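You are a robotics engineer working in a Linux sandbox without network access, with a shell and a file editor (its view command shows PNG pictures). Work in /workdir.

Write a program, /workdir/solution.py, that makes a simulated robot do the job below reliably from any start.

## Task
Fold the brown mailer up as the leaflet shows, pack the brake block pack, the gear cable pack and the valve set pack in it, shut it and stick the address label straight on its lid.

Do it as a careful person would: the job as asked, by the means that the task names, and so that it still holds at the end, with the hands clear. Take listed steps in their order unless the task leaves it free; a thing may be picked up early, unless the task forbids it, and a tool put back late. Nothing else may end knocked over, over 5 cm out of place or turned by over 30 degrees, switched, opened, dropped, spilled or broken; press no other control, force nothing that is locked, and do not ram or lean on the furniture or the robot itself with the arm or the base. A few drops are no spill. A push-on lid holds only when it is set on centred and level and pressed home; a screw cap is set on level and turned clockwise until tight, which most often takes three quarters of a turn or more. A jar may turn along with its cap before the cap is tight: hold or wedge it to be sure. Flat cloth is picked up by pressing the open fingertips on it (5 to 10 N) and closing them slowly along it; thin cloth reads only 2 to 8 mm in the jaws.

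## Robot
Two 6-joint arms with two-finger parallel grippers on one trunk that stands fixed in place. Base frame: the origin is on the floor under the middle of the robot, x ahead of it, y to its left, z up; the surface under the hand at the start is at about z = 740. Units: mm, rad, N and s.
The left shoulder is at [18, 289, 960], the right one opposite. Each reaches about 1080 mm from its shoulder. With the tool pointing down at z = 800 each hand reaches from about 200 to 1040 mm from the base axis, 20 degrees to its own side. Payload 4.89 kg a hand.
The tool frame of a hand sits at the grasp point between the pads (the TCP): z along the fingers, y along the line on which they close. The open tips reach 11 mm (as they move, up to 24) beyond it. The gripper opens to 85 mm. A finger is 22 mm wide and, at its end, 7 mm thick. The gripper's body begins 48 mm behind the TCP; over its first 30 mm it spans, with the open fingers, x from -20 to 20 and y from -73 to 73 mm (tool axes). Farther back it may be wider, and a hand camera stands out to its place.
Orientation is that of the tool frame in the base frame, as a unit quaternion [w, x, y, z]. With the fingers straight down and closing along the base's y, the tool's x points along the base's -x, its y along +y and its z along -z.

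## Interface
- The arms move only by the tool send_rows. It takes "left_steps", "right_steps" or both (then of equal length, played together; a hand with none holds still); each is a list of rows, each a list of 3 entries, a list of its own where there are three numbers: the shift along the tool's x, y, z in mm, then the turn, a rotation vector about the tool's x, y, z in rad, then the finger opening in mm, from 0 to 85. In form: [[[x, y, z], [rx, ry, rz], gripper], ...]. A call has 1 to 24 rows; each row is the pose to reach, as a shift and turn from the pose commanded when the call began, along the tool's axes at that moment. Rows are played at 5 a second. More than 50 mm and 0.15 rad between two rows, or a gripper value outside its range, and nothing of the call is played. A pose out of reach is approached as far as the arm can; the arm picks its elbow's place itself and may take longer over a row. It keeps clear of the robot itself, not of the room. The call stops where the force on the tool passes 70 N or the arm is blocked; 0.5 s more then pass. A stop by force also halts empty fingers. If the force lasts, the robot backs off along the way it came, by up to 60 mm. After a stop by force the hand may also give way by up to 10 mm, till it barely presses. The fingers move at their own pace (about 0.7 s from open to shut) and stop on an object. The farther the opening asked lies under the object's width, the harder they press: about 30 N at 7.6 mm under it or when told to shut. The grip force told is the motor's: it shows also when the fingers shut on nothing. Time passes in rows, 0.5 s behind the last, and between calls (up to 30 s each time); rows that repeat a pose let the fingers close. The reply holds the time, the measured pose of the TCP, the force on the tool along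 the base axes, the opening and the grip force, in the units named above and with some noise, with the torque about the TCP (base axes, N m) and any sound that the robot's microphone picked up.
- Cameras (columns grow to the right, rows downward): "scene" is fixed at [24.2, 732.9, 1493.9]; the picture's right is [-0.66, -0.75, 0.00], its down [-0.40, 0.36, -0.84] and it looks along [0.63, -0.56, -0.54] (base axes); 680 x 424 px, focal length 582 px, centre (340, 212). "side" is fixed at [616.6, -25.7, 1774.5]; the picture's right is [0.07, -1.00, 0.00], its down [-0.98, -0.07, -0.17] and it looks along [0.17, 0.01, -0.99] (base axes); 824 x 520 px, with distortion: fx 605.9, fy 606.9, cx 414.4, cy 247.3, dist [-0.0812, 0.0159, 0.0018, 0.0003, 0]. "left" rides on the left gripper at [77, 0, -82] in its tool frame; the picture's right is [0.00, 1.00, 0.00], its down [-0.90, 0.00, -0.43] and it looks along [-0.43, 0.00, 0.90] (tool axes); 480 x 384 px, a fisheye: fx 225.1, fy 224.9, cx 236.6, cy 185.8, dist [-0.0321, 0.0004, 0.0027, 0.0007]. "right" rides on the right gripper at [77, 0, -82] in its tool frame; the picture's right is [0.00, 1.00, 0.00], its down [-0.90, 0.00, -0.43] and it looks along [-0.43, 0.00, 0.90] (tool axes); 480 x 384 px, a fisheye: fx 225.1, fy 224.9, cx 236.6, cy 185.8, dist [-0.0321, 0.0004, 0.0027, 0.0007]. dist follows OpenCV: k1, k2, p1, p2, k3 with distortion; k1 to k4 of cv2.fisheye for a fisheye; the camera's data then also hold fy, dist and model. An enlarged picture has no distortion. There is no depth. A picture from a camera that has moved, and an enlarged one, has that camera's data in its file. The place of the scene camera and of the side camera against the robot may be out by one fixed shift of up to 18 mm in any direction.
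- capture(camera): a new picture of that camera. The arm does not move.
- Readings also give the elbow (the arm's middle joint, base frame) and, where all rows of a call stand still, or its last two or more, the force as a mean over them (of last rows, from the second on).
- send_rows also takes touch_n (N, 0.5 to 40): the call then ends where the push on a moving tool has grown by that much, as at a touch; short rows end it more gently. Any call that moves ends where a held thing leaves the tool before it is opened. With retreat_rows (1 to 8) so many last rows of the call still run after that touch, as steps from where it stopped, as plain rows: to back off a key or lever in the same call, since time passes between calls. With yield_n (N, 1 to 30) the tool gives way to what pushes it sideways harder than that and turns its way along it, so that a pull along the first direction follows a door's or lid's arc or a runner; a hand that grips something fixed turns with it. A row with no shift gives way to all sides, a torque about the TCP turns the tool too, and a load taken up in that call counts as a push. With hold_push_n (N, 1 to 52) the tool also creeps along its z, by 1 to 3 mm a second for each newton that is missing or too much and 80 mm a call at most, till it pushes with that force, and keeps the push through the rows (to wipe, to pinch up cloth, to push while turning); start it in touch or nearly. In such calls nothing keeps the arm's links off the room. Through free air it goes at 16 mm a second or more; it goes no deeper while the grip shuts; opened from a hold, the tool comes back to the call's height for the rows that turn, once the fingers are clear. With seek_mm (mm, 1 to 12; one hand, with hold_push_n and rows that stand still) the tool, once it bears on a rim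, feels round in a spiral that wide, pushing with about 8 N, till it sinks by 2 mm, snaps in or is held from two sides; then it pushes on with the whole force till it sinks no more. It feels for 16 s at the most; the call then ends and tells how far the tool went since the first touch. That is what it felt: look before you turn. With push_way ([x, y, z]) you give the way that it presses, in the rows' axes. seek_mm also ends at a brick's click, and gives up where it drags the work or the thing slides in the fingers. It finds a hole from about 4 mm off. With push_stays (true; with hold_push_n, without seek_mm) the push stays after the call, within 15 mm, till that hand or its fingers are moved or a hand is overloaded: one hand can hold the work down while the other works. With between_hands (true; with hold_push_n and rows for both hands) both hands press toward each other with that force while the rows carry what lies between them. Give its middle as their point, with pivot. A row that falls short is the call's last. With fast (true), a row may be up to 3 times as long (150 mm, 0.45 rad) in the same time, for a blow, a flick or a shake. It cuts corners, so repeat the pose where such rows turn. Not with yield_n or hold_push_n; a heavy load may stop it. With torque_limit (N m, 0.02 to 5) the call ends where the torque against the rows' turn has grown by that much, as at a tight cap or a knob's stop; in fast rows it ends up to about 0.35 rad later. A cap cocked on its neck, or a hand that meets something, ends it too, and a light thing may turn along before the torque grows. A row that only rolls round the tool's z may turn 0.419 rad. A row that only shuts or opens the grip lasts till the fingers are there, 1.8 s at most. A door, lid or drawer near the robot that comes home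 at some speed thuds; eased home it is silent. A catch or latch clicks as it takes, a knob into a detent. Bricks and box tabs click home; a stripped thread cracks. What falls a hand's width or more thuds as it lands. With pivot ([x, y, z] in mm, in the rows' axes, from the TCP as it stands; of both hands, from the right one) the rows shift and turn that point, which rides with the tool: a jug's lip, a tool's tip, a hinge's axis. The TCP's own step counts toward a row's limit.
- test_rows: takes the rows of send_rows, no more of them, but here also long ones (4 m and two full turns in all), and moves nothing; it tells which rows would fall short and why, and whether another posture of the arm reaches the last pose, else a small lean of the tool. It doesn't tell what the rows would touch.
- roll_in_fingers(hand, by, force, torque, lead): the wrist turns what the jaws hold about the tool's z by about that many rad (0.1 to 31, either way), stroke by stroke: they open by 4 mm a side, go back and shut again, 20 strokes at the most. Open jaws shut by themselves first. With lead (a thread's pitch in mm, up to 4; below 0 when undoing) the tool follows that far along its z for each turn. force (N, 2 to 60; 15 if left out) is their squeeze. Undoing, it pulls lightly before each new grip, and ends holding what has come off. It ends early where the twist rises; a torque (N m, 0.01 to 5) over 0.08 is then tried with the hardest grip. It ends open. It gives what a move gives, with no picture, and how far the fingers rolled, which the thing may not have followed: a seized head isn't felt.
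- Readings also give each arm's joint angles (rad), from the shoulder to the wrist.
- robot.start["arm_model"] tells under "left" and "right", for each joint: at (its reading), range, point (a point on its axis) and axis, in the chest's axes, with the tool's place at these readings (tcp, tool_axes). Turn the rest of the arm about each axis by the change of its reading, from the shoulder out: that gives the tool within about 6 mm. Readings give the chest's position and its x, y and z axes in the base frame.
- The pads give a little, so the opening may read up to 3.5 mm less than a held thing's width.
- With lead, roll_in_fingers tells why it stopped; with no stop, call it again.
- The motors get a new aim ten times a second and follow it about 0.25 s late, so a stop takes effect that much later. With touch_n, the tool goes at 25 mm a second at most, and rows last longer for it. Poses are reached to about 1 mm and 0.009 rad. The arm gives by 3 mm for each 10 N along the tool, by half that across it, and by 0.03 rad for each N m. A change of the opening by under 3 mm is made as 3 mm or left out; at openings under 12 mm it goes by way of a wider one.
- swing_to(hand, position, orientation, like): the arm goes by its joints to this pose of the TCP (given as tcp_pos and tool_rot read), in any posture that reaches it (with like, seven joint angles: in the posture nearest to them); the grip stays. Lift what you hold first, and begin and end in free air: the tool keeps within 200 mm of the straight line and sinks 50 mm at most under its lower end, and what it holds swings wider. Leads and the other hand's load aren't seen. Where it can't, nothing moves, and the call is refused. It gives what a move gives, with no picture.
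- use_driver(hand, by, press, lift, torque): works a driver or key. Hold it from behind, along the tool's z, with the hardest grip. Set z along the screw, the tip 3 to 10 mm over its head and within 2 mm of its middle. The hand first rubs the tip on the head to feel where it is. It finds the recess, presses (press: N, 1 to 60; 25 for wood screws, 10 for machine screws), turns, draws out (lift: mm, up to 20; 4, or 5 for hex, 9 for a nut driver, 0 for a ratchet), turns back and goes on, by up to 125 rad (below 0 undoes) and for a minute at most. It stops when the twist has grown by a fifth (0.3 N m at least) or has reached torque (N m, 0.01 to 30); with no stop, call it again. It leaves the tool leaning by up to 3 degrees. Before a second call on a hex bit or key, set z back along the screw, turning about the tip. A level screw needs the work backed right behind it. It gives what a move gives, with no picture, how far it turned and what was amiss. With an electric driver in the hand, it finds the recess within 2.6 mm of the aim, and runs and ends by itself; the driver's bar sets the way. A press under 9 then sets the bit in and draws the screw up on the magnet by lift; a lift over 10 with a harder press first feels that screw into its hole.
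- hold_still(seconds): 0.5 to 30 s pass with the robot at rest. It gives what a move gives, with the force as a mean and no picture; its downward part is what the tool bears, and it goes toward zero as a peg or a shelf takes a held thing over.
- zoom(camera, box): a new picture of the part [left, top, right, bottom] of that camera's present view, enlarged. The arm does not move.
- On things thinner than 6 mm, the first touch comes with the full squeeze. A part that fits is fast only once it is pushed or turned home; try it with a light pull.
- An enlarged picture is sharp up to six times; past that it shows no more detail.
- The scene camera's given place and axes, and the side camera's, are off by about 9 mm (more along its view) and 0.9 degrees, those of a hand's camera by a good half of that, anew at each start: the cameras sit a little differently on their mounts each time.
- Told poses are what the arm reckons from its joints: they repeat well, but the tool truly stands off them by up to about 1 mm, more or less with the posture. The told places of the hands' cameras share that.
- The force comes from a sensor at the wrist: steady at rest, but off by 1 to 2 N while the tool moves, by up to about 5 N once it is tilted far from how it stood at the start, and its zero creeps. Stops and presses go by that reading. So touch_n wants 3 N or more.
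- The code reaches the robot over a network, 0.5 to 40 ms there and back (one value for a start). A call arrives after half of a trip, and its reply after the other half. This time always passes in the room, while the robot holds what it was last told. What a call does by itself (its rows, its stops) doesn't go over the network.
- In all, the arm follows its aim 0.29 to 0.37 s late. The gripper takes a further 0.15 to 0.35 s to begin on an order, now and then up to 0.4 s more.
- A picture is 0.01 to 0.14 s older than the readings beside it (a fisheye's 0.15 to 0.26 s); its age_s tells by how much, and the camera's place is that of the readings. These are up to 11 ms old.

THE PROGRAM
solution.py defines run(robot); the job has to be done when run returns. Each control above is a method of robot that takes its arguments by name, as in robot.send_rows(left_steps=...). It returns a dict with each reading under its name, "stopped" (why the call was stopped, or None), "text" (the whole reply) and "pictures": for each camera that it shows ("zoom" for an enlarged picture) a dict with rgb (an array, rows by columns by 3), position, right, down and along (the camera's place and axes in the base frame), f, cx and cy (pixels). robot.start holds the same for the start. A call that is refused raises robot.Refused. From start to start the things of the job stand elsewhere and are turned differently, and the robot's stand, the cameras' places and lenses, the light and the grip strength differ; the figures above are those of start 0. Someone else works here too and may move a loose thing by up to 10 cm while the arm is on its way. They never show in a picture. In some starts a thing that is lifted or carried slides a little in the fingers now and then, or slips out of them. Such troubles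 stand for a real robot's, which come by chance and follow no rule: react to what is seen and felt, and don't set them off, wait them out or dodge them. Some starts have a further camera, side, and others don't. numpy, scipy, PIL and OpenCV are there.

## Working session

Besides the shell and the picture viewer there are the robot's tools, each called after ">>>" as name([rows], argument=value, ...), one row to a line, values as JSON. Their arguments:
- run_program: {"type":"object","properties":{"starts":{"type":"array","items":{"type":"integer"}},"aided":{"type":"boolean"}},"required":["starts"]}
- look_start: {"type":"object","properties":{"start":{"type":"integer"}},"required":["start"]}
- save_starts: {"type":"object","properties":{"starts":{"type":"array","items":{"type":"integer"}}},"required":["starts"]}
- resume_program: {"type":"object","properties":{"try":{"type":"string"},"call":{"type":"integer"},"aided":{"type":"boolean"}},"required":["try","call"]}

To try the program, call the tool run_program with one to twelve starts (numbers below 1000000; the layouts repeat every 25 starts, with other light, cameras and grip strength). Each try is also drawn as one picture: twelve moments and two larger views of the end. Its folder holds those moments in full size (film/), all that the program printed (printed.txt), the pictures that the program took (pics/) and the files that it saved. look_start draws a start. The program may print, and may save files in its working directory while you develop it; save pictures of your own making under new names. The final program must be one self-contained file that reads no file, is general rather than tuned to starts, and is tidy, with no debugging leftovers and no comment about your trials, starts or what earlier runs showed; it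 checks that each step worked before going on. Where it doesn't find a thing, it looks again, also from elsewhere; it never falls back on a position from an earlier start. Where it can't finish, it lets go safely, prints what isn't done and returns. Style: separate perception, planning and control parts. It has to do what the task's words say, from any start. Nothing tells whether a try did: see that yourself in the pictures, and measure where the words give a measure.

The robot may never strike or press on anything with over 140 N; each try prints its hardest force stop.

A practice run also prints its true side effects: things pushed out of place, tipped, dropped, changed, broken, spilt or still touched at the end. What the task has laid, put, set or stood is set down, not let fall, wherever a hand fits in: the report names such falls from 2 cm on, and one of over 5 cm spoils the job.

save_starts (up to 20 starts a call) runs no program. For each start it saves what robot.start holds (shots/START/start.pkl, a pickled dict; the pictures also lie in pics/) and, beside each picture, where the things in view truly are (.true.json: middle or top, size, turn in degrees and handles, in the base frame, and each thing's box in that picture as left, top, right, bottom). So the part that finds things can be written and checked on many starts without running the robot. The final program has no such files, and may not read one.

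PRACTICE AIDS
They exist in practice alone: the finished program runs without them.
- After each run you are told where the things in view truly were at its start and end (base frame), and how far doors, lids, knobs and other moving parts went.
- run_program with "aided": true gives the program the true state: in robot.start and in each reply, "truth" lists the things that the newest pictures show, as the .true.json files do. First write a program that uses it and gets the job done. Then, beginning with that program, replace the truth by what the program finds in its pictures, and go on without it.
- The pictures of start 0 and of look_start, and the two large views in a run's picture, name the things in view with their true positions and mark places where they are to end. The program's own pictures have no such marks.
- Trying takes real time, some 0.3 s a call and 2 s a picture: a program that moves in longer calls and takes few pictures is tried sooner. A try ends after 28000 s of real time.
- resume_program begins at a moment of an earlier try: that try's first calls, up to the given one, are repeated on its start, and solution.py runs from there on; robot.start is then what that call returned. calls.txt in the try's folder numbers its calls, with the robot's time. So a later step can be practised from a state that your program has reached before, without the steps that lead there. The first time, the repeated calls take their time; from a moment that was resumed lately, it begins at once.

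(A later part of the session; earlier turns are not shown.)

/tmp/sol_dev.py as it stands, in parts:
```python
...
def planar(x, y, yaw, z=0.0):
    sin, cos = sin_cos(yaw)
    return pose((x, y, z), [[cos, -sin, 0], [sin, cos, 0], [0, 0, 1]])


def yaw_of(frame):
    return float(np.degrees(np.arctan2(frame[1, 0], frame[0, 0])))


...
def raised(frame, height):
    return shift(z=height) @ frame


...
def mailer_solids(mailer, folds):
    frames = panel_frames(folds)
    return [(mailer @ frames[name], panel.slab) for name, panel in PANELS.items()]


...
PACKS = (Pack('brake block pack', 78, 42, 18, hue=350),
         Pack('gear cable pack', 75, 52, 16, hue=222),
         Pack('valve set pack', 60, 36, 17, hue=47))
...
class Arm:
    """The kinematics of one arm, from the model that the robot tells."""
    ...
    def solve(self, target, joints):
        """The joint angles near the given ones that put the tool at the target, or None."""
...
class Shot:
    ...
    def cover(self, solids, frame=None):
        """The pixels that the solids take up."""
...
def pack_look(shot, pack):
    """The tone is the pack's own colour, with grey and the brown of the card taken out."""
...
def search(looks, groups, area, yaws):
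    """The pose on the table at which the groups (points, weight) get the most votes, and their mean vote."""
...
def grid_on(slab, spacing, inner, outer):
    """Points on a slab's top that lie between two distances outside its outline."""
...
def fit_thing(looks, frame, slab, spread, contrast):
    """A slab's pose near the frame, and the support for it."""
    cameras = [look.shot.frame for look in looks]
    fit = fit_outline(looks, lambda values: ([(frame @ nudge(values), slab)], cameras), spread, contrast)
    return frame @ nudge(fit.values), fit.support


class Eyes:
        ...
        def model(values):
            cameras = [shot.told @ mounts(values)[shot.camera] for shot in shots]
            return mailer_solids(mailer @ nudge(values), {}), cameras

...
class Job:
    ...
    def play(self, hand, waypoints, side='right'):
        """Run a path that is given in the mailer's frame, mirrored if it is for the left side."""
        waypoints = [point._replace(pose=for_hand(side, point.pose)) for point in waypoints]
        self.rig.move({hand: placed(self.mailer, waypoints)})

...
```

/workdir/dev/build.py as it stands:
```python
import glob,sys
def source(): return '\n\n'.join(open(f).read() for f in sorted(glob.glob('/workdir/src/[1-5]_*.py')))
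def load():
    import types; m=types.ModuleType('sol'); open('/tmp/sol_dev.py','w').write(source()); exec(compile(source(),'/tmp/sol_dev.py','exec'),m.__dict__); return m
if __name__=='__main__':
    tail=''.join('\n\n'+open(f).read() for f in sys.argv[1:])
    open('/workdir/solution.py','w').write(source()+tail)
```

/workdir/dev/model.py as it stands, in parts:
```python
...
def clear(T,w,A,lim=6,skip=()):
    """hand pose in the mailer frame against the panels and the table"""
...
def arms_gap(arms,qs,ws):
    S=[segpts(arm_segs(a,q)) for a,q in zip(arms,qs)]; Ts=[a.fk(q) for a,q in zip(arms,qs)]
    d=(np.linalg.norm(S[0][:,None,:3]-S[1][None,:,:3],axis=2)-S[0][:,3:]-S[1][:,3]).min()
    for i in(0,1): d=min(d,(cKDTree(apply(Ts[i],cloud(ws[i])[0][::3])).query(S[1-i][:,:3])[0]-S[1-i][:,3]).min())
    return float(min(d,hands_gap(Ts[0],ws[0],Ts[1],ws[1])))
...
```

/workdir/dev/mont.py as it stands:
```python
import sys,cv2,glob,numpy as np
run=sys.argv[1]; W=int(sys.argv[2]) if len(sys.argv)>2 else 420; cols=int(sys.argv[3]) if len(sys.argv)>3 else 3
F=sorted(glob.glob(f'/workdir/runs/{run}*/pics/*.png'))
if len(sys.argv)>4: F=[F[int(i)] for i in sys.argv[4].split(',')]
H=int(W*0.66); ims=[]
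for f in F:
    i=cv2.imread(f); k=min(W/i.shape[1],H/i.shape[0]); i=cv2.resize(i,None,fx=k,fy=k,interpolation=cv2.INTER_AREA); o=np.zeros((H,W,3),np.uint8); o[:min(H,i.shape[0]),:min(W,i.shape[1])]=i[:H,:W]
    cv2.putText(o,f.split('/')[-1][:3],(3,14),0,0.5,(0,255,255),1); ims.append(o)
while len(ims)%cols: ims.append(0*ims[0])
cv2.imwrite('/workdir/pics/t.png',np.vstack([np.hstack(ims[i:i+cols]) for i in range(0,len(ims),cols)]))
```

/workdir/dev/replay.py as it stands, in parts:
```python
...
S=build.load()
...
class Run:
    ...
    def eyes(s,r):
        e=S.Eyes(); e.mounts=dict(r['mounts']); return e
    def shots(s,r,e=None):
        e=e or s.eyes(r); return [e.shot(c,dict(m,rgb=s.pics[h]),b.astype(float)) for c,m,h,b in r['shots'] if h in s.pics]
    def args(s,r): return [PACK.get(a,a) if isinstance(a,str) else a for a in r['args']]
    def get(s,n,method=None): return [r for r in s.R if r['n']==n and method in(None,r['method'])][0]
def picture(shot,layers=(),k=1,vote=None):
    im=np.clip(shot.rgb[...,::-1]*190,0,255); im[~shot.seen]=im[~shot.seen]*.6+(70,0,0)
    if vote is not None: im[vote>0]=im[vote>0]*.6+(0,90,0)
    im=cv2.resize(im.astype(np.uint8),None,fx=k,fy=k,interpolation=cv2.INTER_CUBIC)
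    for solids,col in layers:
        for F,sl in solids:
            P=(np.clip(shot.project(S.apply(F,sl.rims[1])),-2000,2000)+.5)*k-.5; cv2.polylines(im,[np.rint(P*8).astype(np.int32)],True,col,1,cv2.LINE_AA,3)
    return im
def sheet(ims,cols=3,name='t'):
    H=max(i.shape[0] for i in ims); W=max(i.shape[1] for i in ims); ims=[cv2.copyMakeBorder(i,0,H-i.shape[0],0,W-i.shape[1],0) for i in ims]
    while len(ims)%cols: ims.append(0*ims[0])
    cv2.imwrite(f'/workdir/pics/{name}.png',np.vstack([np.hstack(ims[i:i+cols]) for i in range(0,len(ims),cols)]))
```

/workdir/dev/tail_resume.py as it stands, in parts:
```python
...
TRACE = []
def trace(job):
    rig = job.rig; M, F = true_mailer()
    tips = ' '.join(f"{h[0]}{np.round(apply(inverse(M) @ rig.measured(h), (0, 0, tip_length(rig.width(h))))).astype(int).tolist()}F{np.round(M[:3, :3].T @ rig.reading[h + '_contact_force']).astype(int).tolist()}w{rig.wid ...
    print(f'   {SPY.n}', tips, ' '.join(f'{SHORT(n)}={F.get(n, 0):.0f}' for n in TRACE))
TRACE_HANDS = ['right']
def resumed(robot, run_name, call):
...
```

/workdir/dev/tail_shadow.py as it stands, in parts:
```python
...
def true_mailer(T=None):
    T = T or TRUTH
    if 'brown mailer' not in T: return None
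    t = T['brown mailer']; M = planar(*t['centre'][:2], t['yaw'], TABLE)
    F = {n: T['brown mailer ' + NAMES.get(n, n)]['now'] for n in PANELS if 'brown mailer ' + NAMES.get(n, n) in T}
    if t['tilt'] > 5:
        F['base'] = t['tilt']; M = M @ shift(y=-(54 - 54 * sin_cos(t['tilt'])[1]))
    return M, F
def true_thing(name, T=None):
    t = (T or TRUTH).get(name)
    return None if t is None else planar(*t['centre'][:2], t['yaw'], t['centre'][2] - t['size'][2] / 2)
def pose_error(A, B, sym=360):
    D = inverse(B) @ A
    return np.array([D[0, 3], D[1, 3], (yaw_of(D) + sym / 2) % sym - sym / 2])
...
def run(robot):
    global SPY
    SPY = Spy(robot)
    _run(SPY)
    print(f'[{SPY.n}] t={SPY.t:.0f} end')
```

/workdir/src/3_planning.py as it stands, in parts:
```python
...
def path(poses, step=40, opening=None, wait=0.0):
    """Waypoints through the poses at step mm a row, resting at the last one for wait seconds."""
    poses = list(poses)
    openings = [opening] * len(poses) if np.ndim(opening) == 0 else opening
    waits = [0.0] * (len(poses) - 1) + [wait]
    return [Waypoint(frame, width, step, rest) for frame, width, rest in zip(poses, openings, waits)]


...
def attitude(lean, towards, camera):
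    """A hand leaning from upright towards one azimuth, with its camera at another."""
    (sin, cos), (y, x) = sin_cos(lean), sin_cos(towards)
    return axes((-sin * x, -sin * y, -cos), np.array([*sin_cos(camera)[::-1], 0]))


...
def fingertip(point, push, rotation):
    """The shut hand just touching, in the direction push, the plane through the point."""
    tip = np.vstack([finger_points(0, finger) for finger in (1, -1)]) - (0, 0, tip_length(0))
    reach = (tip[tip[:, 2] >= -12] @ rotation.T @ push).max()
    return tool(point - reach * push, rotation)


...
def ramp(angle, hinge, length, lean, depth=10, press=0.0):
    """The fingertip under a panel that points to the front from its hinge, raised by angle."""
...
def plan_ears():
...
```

>>> run_program(starts=[0,2], aided=true)

```text
start 0: the program ran to its end; ended at 921 s after 394 calls; force stops 0; side effects: none; picture: runs/055_start0/film.png
truly, at the start (base frame, mm): brown mailer middle [746.0, -34.0, 741.0], turned -92.0 degrees; brake block pack middle [907.0, -231.0, 749.0], turned -174.0 degrees; brown mailer inside top [750.0, -35.0, 743.0], turned -92.0 degrees; gear cable pack middle [697.0, -347.0, 748.0], turned 96.0 degrees; valve set pack middle [807.0, -354.0, 748.0], turned -116.0 degrees; address label middle [879.0, 333.0, 800.0], turned -57.0 degrees; brown mailer left front ear middle [668.0, 82.0, 741.0], turned to -0.0 degrees (shut 90.0, open 0.0); brown mailer front wall middle [663.0, -32.0, 741.0], turned to 0.0 degrees (shut 90.0, open 0.0); brown mailer left outer wall middle [750.0, 89.0, 741.0], turned to -0.0 degrees (shut 90.0, open 0.0); brown mailer left wall top middle [751.0, 121.0, 741.0], turned to 0.0 degrees (shut 90.0, open 0.0); brown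 mailer left inner wall middle [752.0, 154.0, 741.0], turned to 0.0 degrees (shut 90.0, open 0.0); brown mailer left back ear middle [832.0, 77.0, 741.0], turned to 0.0 degrees (shut 90.0, open 0.0); brown mailer right front ear middle [660.0, -145.0, 741.0], turned to -0.0 degrees (shut 90.0, open 0.0); brown mailer back wall middle [830.0, -37.0, 741.0], turned to -0.0 degrees (shut 90.0, open 0.0); brown mailer right outer wall middle [742.0, -157.0, 741.0], turned to -0.0 degrees (shut 90.0, open 0.0); brown mailer right inner wall middle [740.0, -222.0, 741.0], turned to 0.0 degrees (shut 90.0, open 0.0)
truly, at the end (base frame, mm): brown mailer middle [650.0, 20.0, 741.0], turned -92.0 degrees; brake block pack middle [659.0, 67.0, 752.0], turned 178.0 degrees; brown mailer inside top [654.0, 20.0, 743.0], turned -92.0 degrees; gear cable pack middle [655.0, -25.0, 751.0], turned -3.0 degrees; valve set pack middle [658.0, 23.0, 751.0], turned 179.0 degrees; address label middle [879.0, 333.0, 800.0], turned -57.0 degrees; brown mailer right lid wing middle [675.0, -61.0, 852.0], turned to 96.1 degrees (shut 90.0, open 0.0); brown mailer left lid wing middle [682.0, 98.0, 852.0], turned to 97.7 degrees (shut 90.0, open 0.0); brown mailer left wall top middle [654.0, 110.0, 801.0], turned to 85.7 degrees (shut 90.0, open 0.0); brown mailer right wall top middle [646.0, -70.0, 801.0], turned to 84.0 degrees (shut 90.0, open 0.0); brown mailer left front ear middle [623.0, 111.0, 770.0], turned to 89.5 degrees (shut 90.0, open 0.0); brown mailer left outer wall middle [654.0, 114.0, 771.0], turned to 89.5 degrees (shut 90.0, open 0.0); brown mailer right outer wall middle [646.0, -73.0, 771.0], turned to 89.6 degrees (shut 90.0, open 0.0); brown mailer right front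 ear middle [616.0, -69.0, 770.0], turned to 89.5 degrees (shut 90.0, open 0.0); brown mailer left inner wall middle [654.0, 106.0, 772.0], turned to 93.5 degrees (shut 90.0, open 0.0); brown mailer right inner wall middle [646.0, -66.0, 772.0], turned to 95.2 degrees (shut 90.0, open 0.0)
truly, parts that move: brown mailer left front ear turns from 90 (shut) to 0 (open) degrees: -0 at the start, -38.9 to 144.7 on the way, 89.5 at the end; brown mailer front wall turns from 90 (shut) to 0 (open) degrees: 0 at the start, 0 to 143.1 on the way, 89.9 at the end; brown mailer left outer wall turns from 90 (shut) to 0 (open) degrees: -0 at the start, -0.1 to 90.4 on the way, 89.5 at the end; brown mailer left wall top turns from 90 (shut) to 0 (open) degrees: 0 at the start, -0.8 to 85.7 on the way, 85.7 at the end; brown mailer left inner wall turns from 90 (shut) to 0 (open) degrees: 0 at the start, -0.1 to 104.3 on the way, 93.5 at the end; brown mailer left back ear turns from 90 (shut) to 0 (open) degrees: 0 at the start, -72.2 to 141.1 on the way, 89.5 at the end; brown mailer right front ear turns from 90 (shut) to 0 (open) degrees: -0 at the start, -38.9 to 144.3 on the way, 89.5 at the end; brown mailer back wall turns from 90 (shut) to 0 (open) degrees: -0 at the start, -0 to 160.5 on the way, 90.2 at the end
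[0] t=0 find the things
[36] t=56 bring the mailer to the edge of the table
[50] t=80 fold the front wall
  [63] mailer  (0.2 0.6 -0.4)  | true bw=28 
  [84] mailer  (0.5 0.0 -0.5)  | true fw=89 lfe=-39 rfe=-39 
[84] t=161 fold the back wall
  [97] mailer  (0.7 0.5 -0.5)  | true bw=40 
  [121] mailer  (0.6 -0.2 0.1)  | true bw=94 lid=-26 lbe=-41 rbe=-41 
[121] t=266 fold the ears
  [137] mailer  (0.7 0.3 -0.2)  | true bw=83 fw=82 rfe=82 rbe=80 
  [153] mailer  (0.9 0.1 -0.1)  | true bw=84 fw=83 lfe=82 lbe=80 
[153] t=355 fold the side walls
  [168] mailer  (0.1 -0.2 0.1)  | true bw=86 fw=86 row=29 
  [183] mailer  (0.3 -0.1 -0.1) fw=80/88 | true rfe=90 rbe=89 row=90 rwt=83 riw=96 
  [197] mailer  (0.6 0.1 -0.0)  | true bw=88 fw=88 low=30 
  [213] mailer  (2.0 -0.1 0.3)  | true lfe=90 lbe=89 low=90 lwt=85 liw=94 
[213] t=508 put the packs in
  [232] BAD pack NONE  brak 
  [238] BAD pack NONE  brak 
  [270] BAD pack NONE  gear 
[291] t=636 fold the wings and the tuck
  [304] mailer  (1.5 -0.1 0.5) tuck=0/-64 | true lid=4 
  [316] mailer  (1.2 0.5 -0.2) tuck=0/-84 | true rw=96 
  [328] mailer  (2.1 0.2 0.1) tuck=0/-84 | true lw=98 
  [334] BAD mailer NONE  
  [344] mailer  (1.8 0.3 -0.1)  | true lid=4 tuck=-84 
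  [360] mailer  (1.2 0.6 -0.0)  | true lid=4 tuck=-84 
  [376] mailer  (1.4 0.2 -0.2)  | true lid=4 tuck=-84 
  [392] mailer  (1.4 0.4 -0.2)  | true lid=4 tuck=-84 
Stopped: the lid stands at 4 degrees. Not done: fold the wings and the tuck, shut the lid, stick the label on.
[394] t=921 end

start 2: the program ran to its end; ended at 921 s after 400 calls; force stops 0; side effects: none; picture: runs/055_start2/film.png
truly, at the start (base frame, mm): brown mailer middle [797.0, -63.0, 741.0], turned -118.0 degrees; brake block pack middle [892.0, -415.0, 749.0], turned -70.0 degrees; brown mailer inside top [801.0, -64.0, 743.0], turned -118.0 degrees; gear cable pack middle [793.0, -434.0, 748.0], turned -41.0 degrees; valve set pack middle [761.0, -323.0, 748.0], turned -52.0 degrees; address label middle [806.0, 297.0, 800.0], turned -120.0 degrees; brown mailer left front ear middle [777.0, 76.0, 741.0], turned to -0.0 degrees (shut 90.0, open 0.0); brown mailer front wall middle [724.0, -24.0, 741.0], turned to 0.0 degrees (shut 90.0, open 0.0); brown mailer right front ear middle [672.0, -125.0, 741.0], turned to -0.0 degrees (shut 90.0, open 0.0); brown mailer right inner wall middle [710.0, -229.0, 741.0], turned to 0.0 degrees (shut 90.0, open 0.0); label stand middle [834.0, 281.0, 770.0], turned -120.0 degrees; brown mailer left outer wall middle [854.0, 46.0, 741.0], turned to -0.0 degrees (shut 90.0, open 0.0); brown mailer left wall top middle [870.0, 75.0, 741.0], turned to 0.0 degrees (shut 90.0, open 0.0); brown mailer left inner wall middle [885.0, 104.0, 741.0], turned to 0.0 degrees (shut 90.0, open 0.0); brown mailer right wall top middle [725.0, -201.0, 741.0], turned to 0.0 degrees (shut 90.0, open 0.0)
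truly, at the end (base frame, mm): brown mailer middle [653.0, 0.0, 741.0], turned -90.0 degrees; brake block pack middle [658.0, 46.0, 752.0], turned 2.0 degrees; brown mailer inside top [657.0, 0.0, 743.0], turned -90.0 degrees; gear cable pack middle [659.0, -47.0, 751.0], turned 1.0 degrees; valve set pack middle [658.0, 3.0, 751.0], turned 1.0 degrees; address label middle [653.0, -16.0, 800.0], turned -89.0 degrees; brown mailer right wall top middle [654.0, -90.0, 801.0], turned to 84.4 degrees (shut 90.0, open 0.0); brown mailer left wall top middle [652.0, 90.0, 801.0], turned to 84.8 degrees (shut 90.0, open 0.0); brown mailer right outer wall middle [654.0, -94.0, 771.0], turned to 89.6 degrees (shut 90.0, open 0.0); brown mailer right front ear middle [623.0, -91.0, 770.0], turned to 89.5 degrees (shut 90.0, open 0.0); brown mailer left outer wall middle [652.0, 93.0, 771.0], turned to 89.5 degrees (shut 90.0, open 0.0); brown mailer left front ear middle [622.0, 90.0, 770.0], turned to 89.5 degrees (shut 90.0, open 0.0); brown mailer right lid wing middle [654.0, -82.0, 777.0], turned to 90.1 degrees (shut 90.0, open 0.0); brown mailer right inner wall middle [654.0, -87.0, 772.0], turned to 94.9 degrees (shut 90.0, open 0.0); brown mailer left inner wall middle [652.0, 86.0, 772.0], turned to 94.4 degrees (shut 90.0, open 0.0); brown mailer left lid wing middle [653.0, 81.0, 777.0], turned to 91.3 degrees (shut 90.0, open 0.0)
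truly, parts that move: brown mailer left front ear turns from 90 (shut) to 0 (open) degrees: -0 at the start, -39.4 to 144.1 on the way, 89.5 at the end; brown mailer front wall turns from 90 (shut) to 0 (open) degrees: 0 at the start, 0 to 143.6 on the way, 89.3 at the end; brown mailer right front ear turns from 90 (shut) to 0 (open) degrees: -0 at the start, -44.8 to 144.2 on the way, 89.5 at the end; brown mailer right inner wall turns from 90 (shut) to 0 (open) degrees: 0 at the start, 0 to 106.5 on the way, 94.9 at the end; brown mailer left outer wall turns from 90 (shut) to 0 (open) degrees: -0 at the start, -0 to 90.4 on the way, 89.5 at the end; brown mailer left wall top turns from 90 (shut) to 0 (open) degrees: 0 at the start, -0.8 to 84.8 on the way, 84.8 at the end; brown mailer left inner wall turns from 90 (shut) to 0 (open) degrees: 0 at the start, 0 to 106.8 on the way, 94.4 at the end; brown mailer right wall top turns from 90 (shut) to 0 (open) degrees: 0 at the start, -0.1 to 85 on the way, 84.4 at the end
[0] t=0 find the things
  [28] BAD label_on_stand  (-0.2 10.1 0.5) 
[42] t=69 bring the mailer to the edge of the table
[70] t=118 fold the front wall
  [83] mailer  (-1.6 0.9 0.3)  | true bw=28 
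  [97] mailer  (-1.0 0.3 0.3)  | true fw=89 lfe=-39 rfe=-39 
[97] t=184 fold the back wall
  [110] mailer  (-0.5 0.4 0.2)  | true bw=40 
  [134] mailer  (-0.5 0.2 -0.0)  | true bw=93 lid=-24 lbe=-40 rbe=-40 
[134] t=287 fold the ears
  [150] BAD mailer  (-0.8 -2.1 -0.8) rfe=82/-45 | true bw=81 fw=77 rfe=-45 rbe=81 
  [175] mailer  (-0.8 0.3 0.2)  | true bw=80 fw=82 rfe=81 rbe=81 
  [191] mailer  (-0.9 -0.4 0.2)  | true bw=84 fw=83 lfe=81 lbe=78 
[191] t=436 fold the side walls
  [206] mailer  (-1.4 -0.4 -0.1)  | true bw=87 fw=86 row=31 
  [221] mailer  (-0.5 -0.0 -0.2) fw=81/88 | true rfe=90 rbe=90 row=90 rwt=82 riw=97 
  [235] mailer  (-0.8 -0.1 0.6)  | true bw=87 fw=88 low=28 
  [250] mailer  (-0.3 -0.1 0.1)  | true lfe=90 lbe=90 low=90 lwt=85 liw=95 
[250] t=588 put the packs in
[311] t=691 fold the wings and the tuck
  [324] mailer  (1.0 0.9 0.6)  | true lid=-1 
  [336] mailer  (-0.4 0.5 0.2)  | true rw=90 
  [348] mailer  (-0.0 0.2 -0.4)  | true lw=91 
  [364] mailer  (1.0 -0.1 -0.4)  | true lid=20 tuck=46 
[364] t=834 shut the lid
  [380] mailer  (2.0 0.4 0.7)  | true lid=91 tuck=88 
[380] t=874 stick the label on
  [383] BAD label_on_stand  (271.9 11.3 120.9) 
  [398] mailer  (1.1 0.2 0.6)  | true lid=92 
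The mailer is folded, packed, shut and labelled.
[400] t=921 end
```

View /workdir/runs/055_start2/film.png

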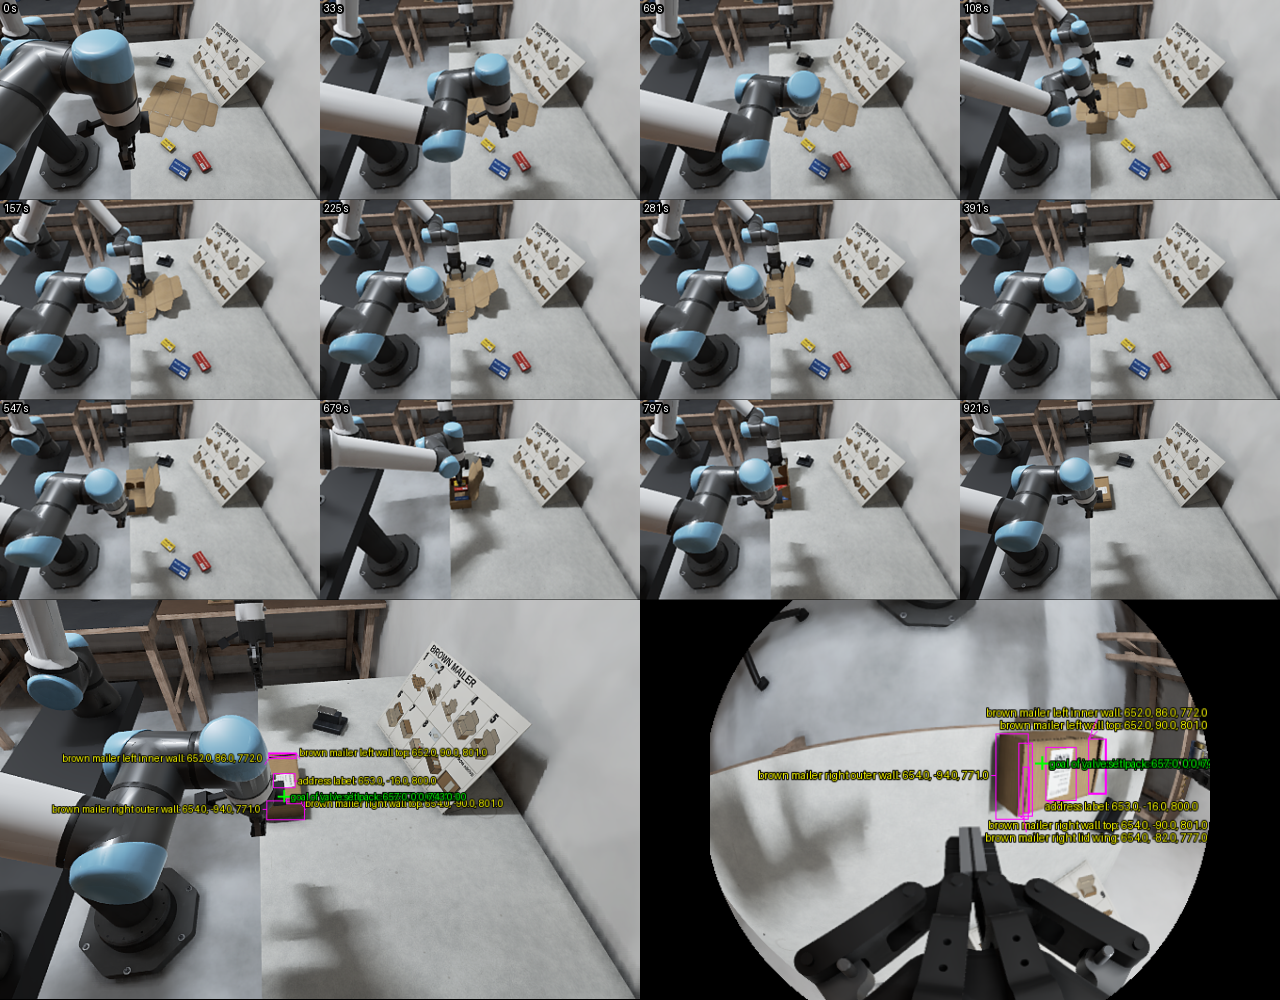

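```bash
cd /workdir; export OMP_NUM_THREADS=1; cat >> dev/replay.py <<'E'
def show(run,n,method=None,k=1,which=None):
    r=[r for r in run.R if r['n']==n and method in(None,r['method'])][-1]; e=run.eyes(r); sh=run.shots(r,e); a=run.args(r); got=getattr(e,r['method'])(sh,*a); T=r['truth']; m=r['method']
    if m=='mailer': L=[(S.mailer_solids(*S.true_mailer(T)),(0,255,0))]+([(S.mailer_solids(*got),(0,0,255))] if got else []); V=lambda s:None
    elif m=='pack': L=[([(S.true_thing(a[0].name,T),a[0].slab)],(0,255,0))]+([([(got,a[0].slab)],(0,0,255))] if got is not None else []); V=lambda s:None
    else: L=[([(S.true_thing('address label',T),S.LABEL)],(0,255,0))]+([([(got,S.LABEL)],(0,0,255))] if got is not None else []); V=lambda s:None
    return [picture(s,L,k,V(s)) for i,s in enumerate(sh) if which is None or i in which]
E
python3 - <<'E'
import sys; sys.path.insert(0,'dev')
from replay import *
a,b=Run('055_start0'),Run('055_start2')
sheet(show(a,232)+show(a,238)+show(a,270)+show(b,383)+show(b,150))
E
```

```text
(no output)
```

View /workdir/pics/t.png

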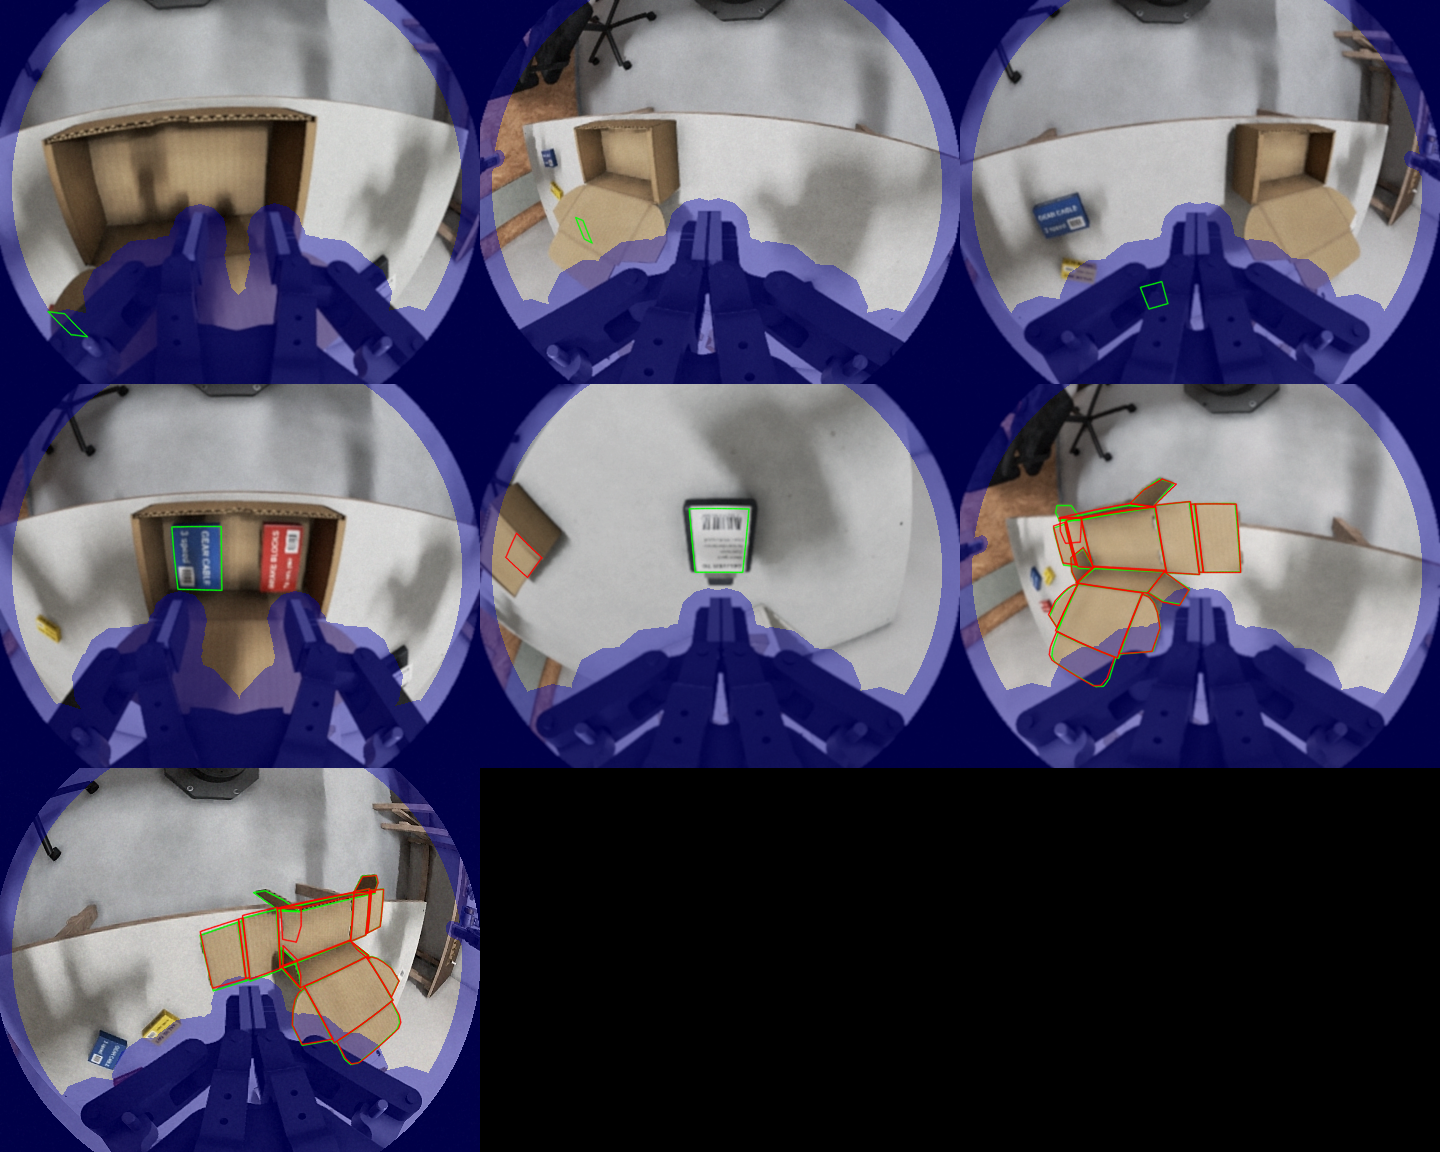

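```bash
cd /workdir; export OMP_NUM_THREADS=1; python3 - <<'E'
import sys; sys.path.insert(0,'dev')
from replay import *
a,b=Run('055_start0'),Run('055_start2')
for run in(a,b):
  for r in run.R:
    if 118<r['n']<200:
        M,F=S.true_mailer(r['truth']); print(r['n'],M[:2,3],round(S.yaw_of(M)),end=' | ')
  print()
for r in a.R:
    if 213<r['n']<260 and r['method']=='pack': t=r['truth']['brake block pack']; print(r['n'],t['n'],t['centre'],t['yaw'],end=' | ')
r=a.get(270); s=a.shots(r)[0]; p=S.PACKS[1]; T=S.true_thing(p.name,r['truth']); m=s.cover([(T,p.slab)]); print('\n',np.percentile(s.hue[m],[10,50,90]),np.percentile(s.saturation[m],[10,25,50,90]),np.median(s.rgb[m],axis=0))
l=S.pack_look(s,p); print(l.vote[m].mean(), S.fit_thing([l],T,p.slab,S.ON_TABLE,.5)[1])
r=b.get(150); 
for s in b.shots(r):
    M,F=S.true_mailer(r['truth']); sol=dict(zip(S.PANELS,S.mailer_solids(M,F))); m=s.cover([sol['right front ear']]); print(m.sum(),np.percentile(s.hue[m],[10,50,90]),np.percentile(s.saturation[m],[10,25,50,90]),np.median(s.rgb[m],axis=0))
E
sed -n 215,233p runs/055_start0/calls.txt | tr '\n' ';'
```

```text
121 [622.   5.] -90 | 127 [622.   5.] -90 | 137 [622.   6.] -90 | 143 [623.   6.] -90 | 153 [622.   5.] -90 | 159 [622.   5.] -90 | 168 [623.   5.] -90 | 174 [623.   5.] -90 | 183 [623.   5.] -90 | 190 [624.   2.] -91 | 197 [623.   0.] -91 | 
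134 [625. -23.] -90 | 140 [626. -23.] -90 | 150 [635. -20.] -82 | 159 [623. -31.] -90 | 165 [623. -31.] -90 | 175 [623. -30.] -90 | 181 [624. -30.] -90 | 191 [624. -31.] -90 | 197 [624. -31.] -90 | 
225 225 [907.0, -231.0, 749.0] -174.0 | 232 232 [906.0, -234.0, 749.0] -177.0 | 238 238 [906.0, -234.0, 749.0] -177.0 | 241 241 [906.0, -234.0, 749.0] -177.0 | 253 253 [659.0, 69.0, 752.0] 179.0 | 257 257 [659.0, 69.0, 752.0] 179.0 | 
 [218.82 221.14 229.8 ] [0.12 0.28 0.52 0.66] [0.27 0.39 0.58]
0.1896447922937989 0.9361702127659575
350 [28.51 30.88 31.77] [0.24 0.33 0.39 0.42] [0.67 0.54 0.41]
508 [27.32 30.57 33.86] [0.13 0.32 0.44 0.48] [0.44 0.34 0.24]
215 515.5 s send_rows;216 517.7 s send_rows;217 519.4 s send_rows;218 521.7 s send_rows;219 525.6 s send_rows;220 526.6 s hold_still;221 526.6 s capture;222 526.7 s capture;223 530.7 s send_rows;224 531.7 s hold_still;225 531.7 s capture;226 532.9 s send_rows;227 534.6 s send_rows;228 536.7 s send_rows;229 538.3 s send_rows;230 543.0 s send_rows;231 544.0 s hold_still;232 544.0 s capture;233 547.5 s send_rows;
```

```bash
cd /workdir; export OMP_NUM_THREADS=1; sed -i "s/print(f'   {SPY.n}', tips, /print(f'   {SPY.n}', tips, TRUTH['brown mailer']['centre'][:2], TRUTH['brown mailer']['yaw'], /" dev/tail_resume.py; cat > /tmp/t.py <<'E'
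def run(robot):
    job = resumed(robot, '055_start2', 140)
    TRACE[:] = ['front wall','back wall','right front ear','right back ear']
    TRACE_HANDS[:] = ['left','right']; trace(job); TRACE_HANDS[:] = ['right']
    job.rig.ROWS_A_CALL = 6
    job.play('right', plan_ears())
E
python3 dev/build.py dev/tail_shadow.py dev/tail_resume.py /tmp/t.py
```

```text
(no output)
```

>>> resume_program(try="055_start2", call=140, aided=true)

```text
start 2: the program ran to its end; ended at 338 s after 23 calls; force stops 0; side effects: order box is still touched; picture: runs/056_start2/film.png
truly, at the start (base frame, mm): brown mailer middle [797.0, -63.0, 741.0], turned -118.0 degrees; brake block pack middle [892.0, -415.0, 749.0], turned -70.0 degrees; brown mailer inside top [801.0, -64.0, 743.0], turned -118.0 degrees; gear cable pack middle [793.0, -434.0, 748.0], turned -41.0 degrees; valve set pack middle [761.0, -323.0, 748.0], turned -52.0 degrees; address label middle [806.0, 297.0, 800.0], turned -120.0 degrees; brown mailer left front ear middle [777.0, 76.0, 741.0], turned to -0.0 degrees (shut 90.0, open 0.0); brown mailer front wall middle [724.0, -24.0, 741.0], turned to 0.0 degrees (shut 90.0, open 0.0); brown mailer right front ear middle [672.0, -125.0, 741.0], turned to -0.0 degrees (shut 90.0, open 0.0); brown mailer right inner wall middle [710.0, -229.0, 741.0], turned to 0.0 degrees (shut 90.0, open 0.0); label stand middle [834.0, 281.0, 770.0], turned -120.0 degrees; brown mailer left outer wall middle [854.0, 46.0, 741.0], turned to -0.0 degrees (shut 90.0, open 0.0); brown mailer left wall top middle [870.0, 75.0, 741.0], turned to 0.0 degrees (shut 90.0, open 0.0); brown mailer left inner wall middle [885.0, 104.0, 741.0], turned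 to 0.0 degrees (shut 90.0, open 0.0); brown mailer right wall top middle [725.0, -201.0, 741.0], turned to 0.0 degrees (shut 90.0, open 0.0)
truly, at the end (base frame, mm): brown mailer middle [637.0, -20.0, 741.0], turned -82.0 degrees; brake block pack middle [892.0, -415.0, 749.0], turned -70.0 degrees; brown mailer inside top [641.0, -20.0, 743.0], turned -82.0 degrees; gear cable pack middle [793.0, -434.0, 748.0], turned -41.0 degrees; valve set pack middle [761.0, -323.0, 748.0], turned -52.0 degrees; address label middle [806.0, 297.0, 800.0], turned -120.0 degrees; brown mailer front wall middle [576.0, -28.0, 770.0], turned to 76.0 degrees (shut 90.0, open 0.0); brown mailer back wall middle [695.0, -12.0, 771.0], turned to 80.9 degrees (shut 90.0, open 0.0); brown mailer left outer wall middle [620.0, 102.0, 742.0], turned to 0.1 degrees (shut 90.0, open 0.0); brown mailer left front ear middle [547.0, 77.0, 765.0], turned to -39.3 degrees (shut 90.0, open 0.0); brown mailer left back ear middle [695.0, 97.0, 767.0], turned to -39.6 degrees (shut 90.0, open 0.0); brown mailer right front ear middle [575.0, -136.0, 765.0], turned to -44.7 degrees (shut 90.0, open 0.0); brown mailer left wall top middle [615.0, 134.0, 742.0], turned to -0.5 degrees (shut 90.0, open 0.0); brown mailer right inner wall middle [662.0, -207.0, 742.0], turned to 0.1 degrees (shut 90.0, open 0.0); brown mailer lid middle [728.0, -8.0, 844.0], turned to -24.0 degrees (shut 90.0, open 0.0); brown mailer right wall top middle [658.0, -175.0, 742.0], turned to 0.3 degrees (shut 90.0, open 0.0)
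truly, parts that move: brown mailer left front ear turns from 90 (shut) to 0 (open) degrees: -0 at the start, -39.4 to -0 on the way, -39.3 at the end; brown mailer front wall turns from 90 (shut) to 0 (open) degrees: 0 at the start, 0 to 143.6 on the way, 76 at the end; brown mailer right front ear turns from 90 (shut) to 0 (open) degrees: -0 at the start, -77.2 to 0.1 on the way, -44.7 at the end; brown mailer right inner wall turns from 90 (shut) to 0 (open) degrees: 0 at the start, 0 to 0.2 on the way, 0.1 at the end; brown mailer left outer wall turns from 90 (shut) to 0 (open) degrees: -0 at the start, -0 to 0.9 on the way, 0.1 at the end; brown mailer left wall top turns from 90 (shut) to 0 (open) degrees: 0 at the start, -0.8 to 0.1 on the way, -0.5 at the end; brown mailer left inner wall turns from 90 (shut) to 0 (open) degrees: 0 at the start, 0 to 0.9 on the way, 0.4 at the end; brown mailer right wall top turns from 90 (shut) to 0 (open) degrees: 0 at the start, -0.1 to 0.4 on the way, 0.3 at the end
   141 l[-38,-1,4]F[-2,-4,20]w0 r[235,-34,190]F[0,2,1]w0 [626.0, -23.0] -90.0 fw=72 bw=93 rfe=-39 rbe=-40
   142 r[188,111,114]F[-1,2,0]w0 [626.0, -23.0] -90.0 fw=72 bw=93 rfe=-39 rbe=-40
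   143 r[120,110,25]F[0,3,-1]w0 [626.0, -23.0] -90.0 fw=72 bw=93 rfe=-39 rbe=-40
   144 r[115,82,24]F[-1,3,0]w0 [626.0, -23.0] -90.0 fw=72 bw=93 rfe=-39 rbe=-26
   145 r[125,50,25]F[0,4,-1]w0 [626.0, -24.0] -90.0 fw=72 bw=93 rfe=-39 rbe=23
   146 r[110,28,24]F[1,2,0]w0 [624.0, -23.0] -91.0 fw=72 bw=93 rfe=-39 rbe=69
   147 r[79,21,24]F[0,0,1]w0 [625.0, -23.0] -91.0 fw=72 bw=90 rfe=-39 rbe=120
   148 r[64,28,24]F[1,-1,1]w0 [625.0, -23.0] -91.0 fw=72 bw=81 rfe=-39 rbe=145
   149 r[64,28,24]F[0,-1,1]w0 [625.0, -23.0] -91.0 fw=72 bw=81 rfe=-39 rbe=145
   150 r[64,28,24]F[1,-1,1]w0 [625.0, -23.0] -91.0 fw=72 bw=81 rfe=-39 rbe=145
   151 r[87,20,25]F[-1,0,0]w0 [625.0, -23.0] -91.0 fw=73 bw=81 rfe=-39 rbe=104
   152 r[156,29,77]F[-1,1,0]w0 [625.0, -23.0] -91.0 fw=73 bw=81 rfe=-39 rbe=84
   153 r[172,-105,83]F[-1,1,0]w0 [625.0, -24.0] -91.0 fw=73 bw=81 rfe=-39 rbe=84
   154 r[108,-113,25]F[1,-4,3]w0 [628.0, -22.0] -89.0 fw=78 bw=81 rfe=-76 rbe=84
   155 r[109,-104,23]F[0,0,0]w0 [637.0, -20.0] -82.0 fw=75 bw=81 rfe=-77 rbe=84
   156 r[120,-75,24]F[0,1,0]w0 [637.0, -20.0] -82.0 fw=76 bw=81 rfe=-47 rbe=84
   157 r[101,-47,24]F[0,1,0]w0 [637.0, -20.0] -82.0 fw=76 bw=81 rfe=-45 rbe=83
   158 r[77,-41,24]F[0,1,0]w0 [637.0, -20.0] -82.0 fw=76 bw=81 rfe=-45 rbe=83
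   159 r[63,-45,24]F[-1,2,0]w0 [637.0, -20.0] -82.0 fw=76 bw=81 rfe=-45 rbe=83
   160 r[63,-45,24]F[-1,2,0]w0 [637.0, -20.0] -82.0 fw=76 bw=81 rfe=-45 rbe=83
   161 r[63,-45,24]F[-1,2,1]w0 [637.0, -20.0] -82.0 fw=76 bw=81 rfe=-45 rbe=83
   162 r[94,-43,25]F[-1,2,1]w0 [637.0, -20.0] -82.0 fw=76 bw=81 rfe=-45 rbe=83
   163 r[167,-59,94]F[0,2,0]w0 [637.0, -20.0] -82.0 fw=76 bw=81 rfe=-45 rbe=83
```

```bash
cd /workdir; ls pics | head -30; ls runs/00[1-4]*/pics | head -40; python3 - <<'E'
import sys; sys.path.insert(0,'dev')
from replay import *
for n in('052','055_start0','055_start2'):
  run=Run(n); print([(r['n'],round(S.true_mailer(r['truth'])[1].get('front wall',0))) for r in run.R if 80<r['n']<200])
E
```

```text
hand.png
outline.png
survey_0.png
survey_18.png
survey_9.png
t.png
tops.png
runs/002_start0/pics:
000_left.json
000_left.png
000_right.json
000_right.png
000_scene.json
000_scene.png
000_side.json
000_side.png
001_zoom.json
001_zoom.png
002_zoom.json
002_zoom.png
003_zoom.json
003_zoom.png
004_zoom.json
004_zoom.png
005_zoom.json
005_zoom.png
006_zoom.json
006_zoom.png
007_zoom.json
007_zoom.png
008_zoom.json
008_zoom.png
009_zoom.json
009_zoom.png
010_zoom.json
010_zoom.png
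011_zoom.json
011_zoom.png

runs/004_start4/pics:
000_left.json
000_left.png
000_right.json
000_right.png
000_scene.json
000_scene.png
000_side.json
[(84, 86), (90, 86), (97, 86), (103, 86), (122, 79), (128, 79), (138, 80), (144, 80), (154, 78), (160, 78), (169, 83), (175, 83), (190, 85), (196, 85)]
[(84, 89), (90, 87), (97, 87), (103, 87), (121, 70), (127, 70), (137, 82), (143, 82), (153, 83), (159, 83), (168, 86), (174, 86), (183, 88), (190, 88), (197, 88)]
[(83, 1), (89, 1), (97, 89), (103, 87), (110, 87), (116, 87), (134, 72), (140, 72), (150, 77), (159, 89), (165, 89), (175, 82), (181, 82), (191, 83), (197, 83)]
```

```bash
cd /workdir; python3 dev/mont.py 002 300 4 4,5,6,7,8,9,10,11,12,13,14
```

```text
(no output)
```

View /workdir/pics/t.png

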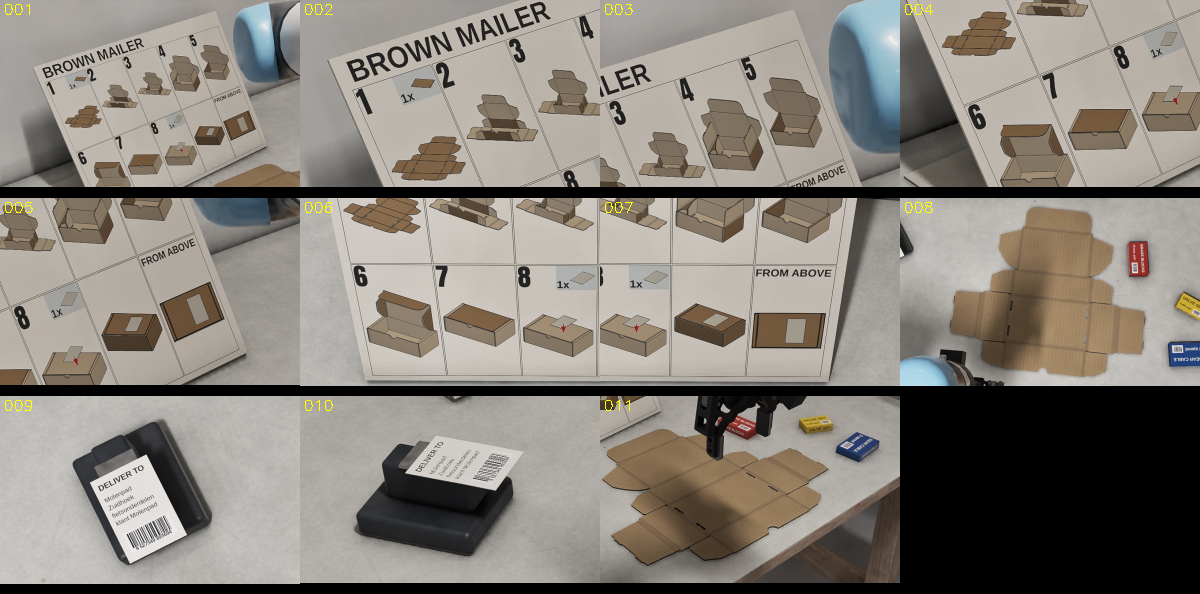

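```bash
cd /workdir; export OMP_NUM_THREADS=1; cat > dev/t7.py <<'E'
import sys,json,pickle,itertools; sys.path.insert(0,'/workdir/dev')
import build,numpy as np,model; S=build.load()
st=pickle.load(open('/workdir/shots/0/start.pkl','rb')); arms=[model.Arm(st,h) for h in S.HANDS]
def under(angle,X, press=0.0): return S.ramp(angle, (X, -54, 1.5), 58.8, np.interp(angle, [45, 120], [45, 15]), press=press)
M=S.planar(623,0,-90,740); out=[]
for X in(38,50):
  W=[(a,under(a,X,8*(a==160))) for a in(60,100,130,160)]; Q=[model.solve(arms[1],M@T)[0] for a,T in W]
  for x,y,lean,az,cam in itertools.product((-20,-35),(20,28),(20,30),(180,),(-90,-110,-125)):
    H=S.fingertip((x,y,3),S.DOWN,S.attitude(lean,az,cam)); q,ok=model.solve(arms[0],M@H)
    c=99
    for a,T in W:
        e=np.interp(a,[135,160],[0,-78]); d=model.clear(H,0,{'back wall':95,'lid':-20,'left back ear':-40,'front wall':a,'left front ear':e},15); c=min([c]+[v for k,v in d.items() if 'base' not in k and 'table' not in k])
    g=min(model.arms_gap(arms,[q,qq],[0,0]) for qq in Q)
    out.append((round(min(c,g),1),X,x,y,lean,az,cam,round(c),round(g),ok))
for o in sorted(out,reverse=True)[:12]: print(o)
E
python3 dev/t7.py; python3 - <<'E'
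import sys; sys.path.insert(0,'dev')
from replay import *
a=Run('055_start0'); r=a.get(270); s=a.shots(r)[0]; p=S.PACKS[1]; T=S.true_thing(p.name,r['truth']); print(r['args'],T[:3,3])
top, ring = (S.grid_on(p.slab, *rule) + (0, 0, 3) for rule in ((9, -np.inf, -2), (14, 6, 20)))
f,sc=S.search([S.pack_look(s,p)], [(top, 2), (ring, -1)], r['args'][1], range(0, 180, 6)); print(S.pose_error(f,T,180),sc)
f,sup=S.fit_thing([S.pack_look(s,p)],S.raised(f,3),p.slab,S.ON_TABLE,.5); print(S.pose_error(f,T,180),sup)
E
```

```text
(-1.4, 50, -20, 20, 30, 180, -110, -1, 5, True)
(-1.4, 50, -35, 20, 30, 180, -110, -1, 17, True)
(-1.4, 38, -20, 20, 30, 180, -110, -1, 4, True)
(-1.4, 38, -35, 20, 30, 180, -110, -1, 6, True)
(-1.5, 50, -20, 28, 30, 180, -90, -2, 27, True)
(-1.5, 50, -20, 28, 30, 180, -110, -2, 12, True)
(-1.5, 50, -20, 28, 30, 180, -125, -2, 8, True)
(-1.5, 50, -20, 28, 20, 180, -90, -2, 24, True)
(-1.5, 50, -20, 28, 20, 180, -110, -2, 10, True)
(-1.5, 50, -20, 28, 20, 180, -125, -2, 1, True)
(-1.5, 50, -20, 20, 30, 180, -90, -2, 19, True)
(-1.5, 50, -20, 20, 30, 180, -125, -2, 5, True)
['gear cable pack', (np.float64(563.4206916829926), np.float64(743.4206916829926), np.float64(-70.17176166239756), np.float64(109.82823833760244)), 3.0] [659. -23. 743.]
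[-7.66  4.7  43.  ] 0.4305557409922283
[-5.2   3.29 40.58] 0.18867924528301888
```

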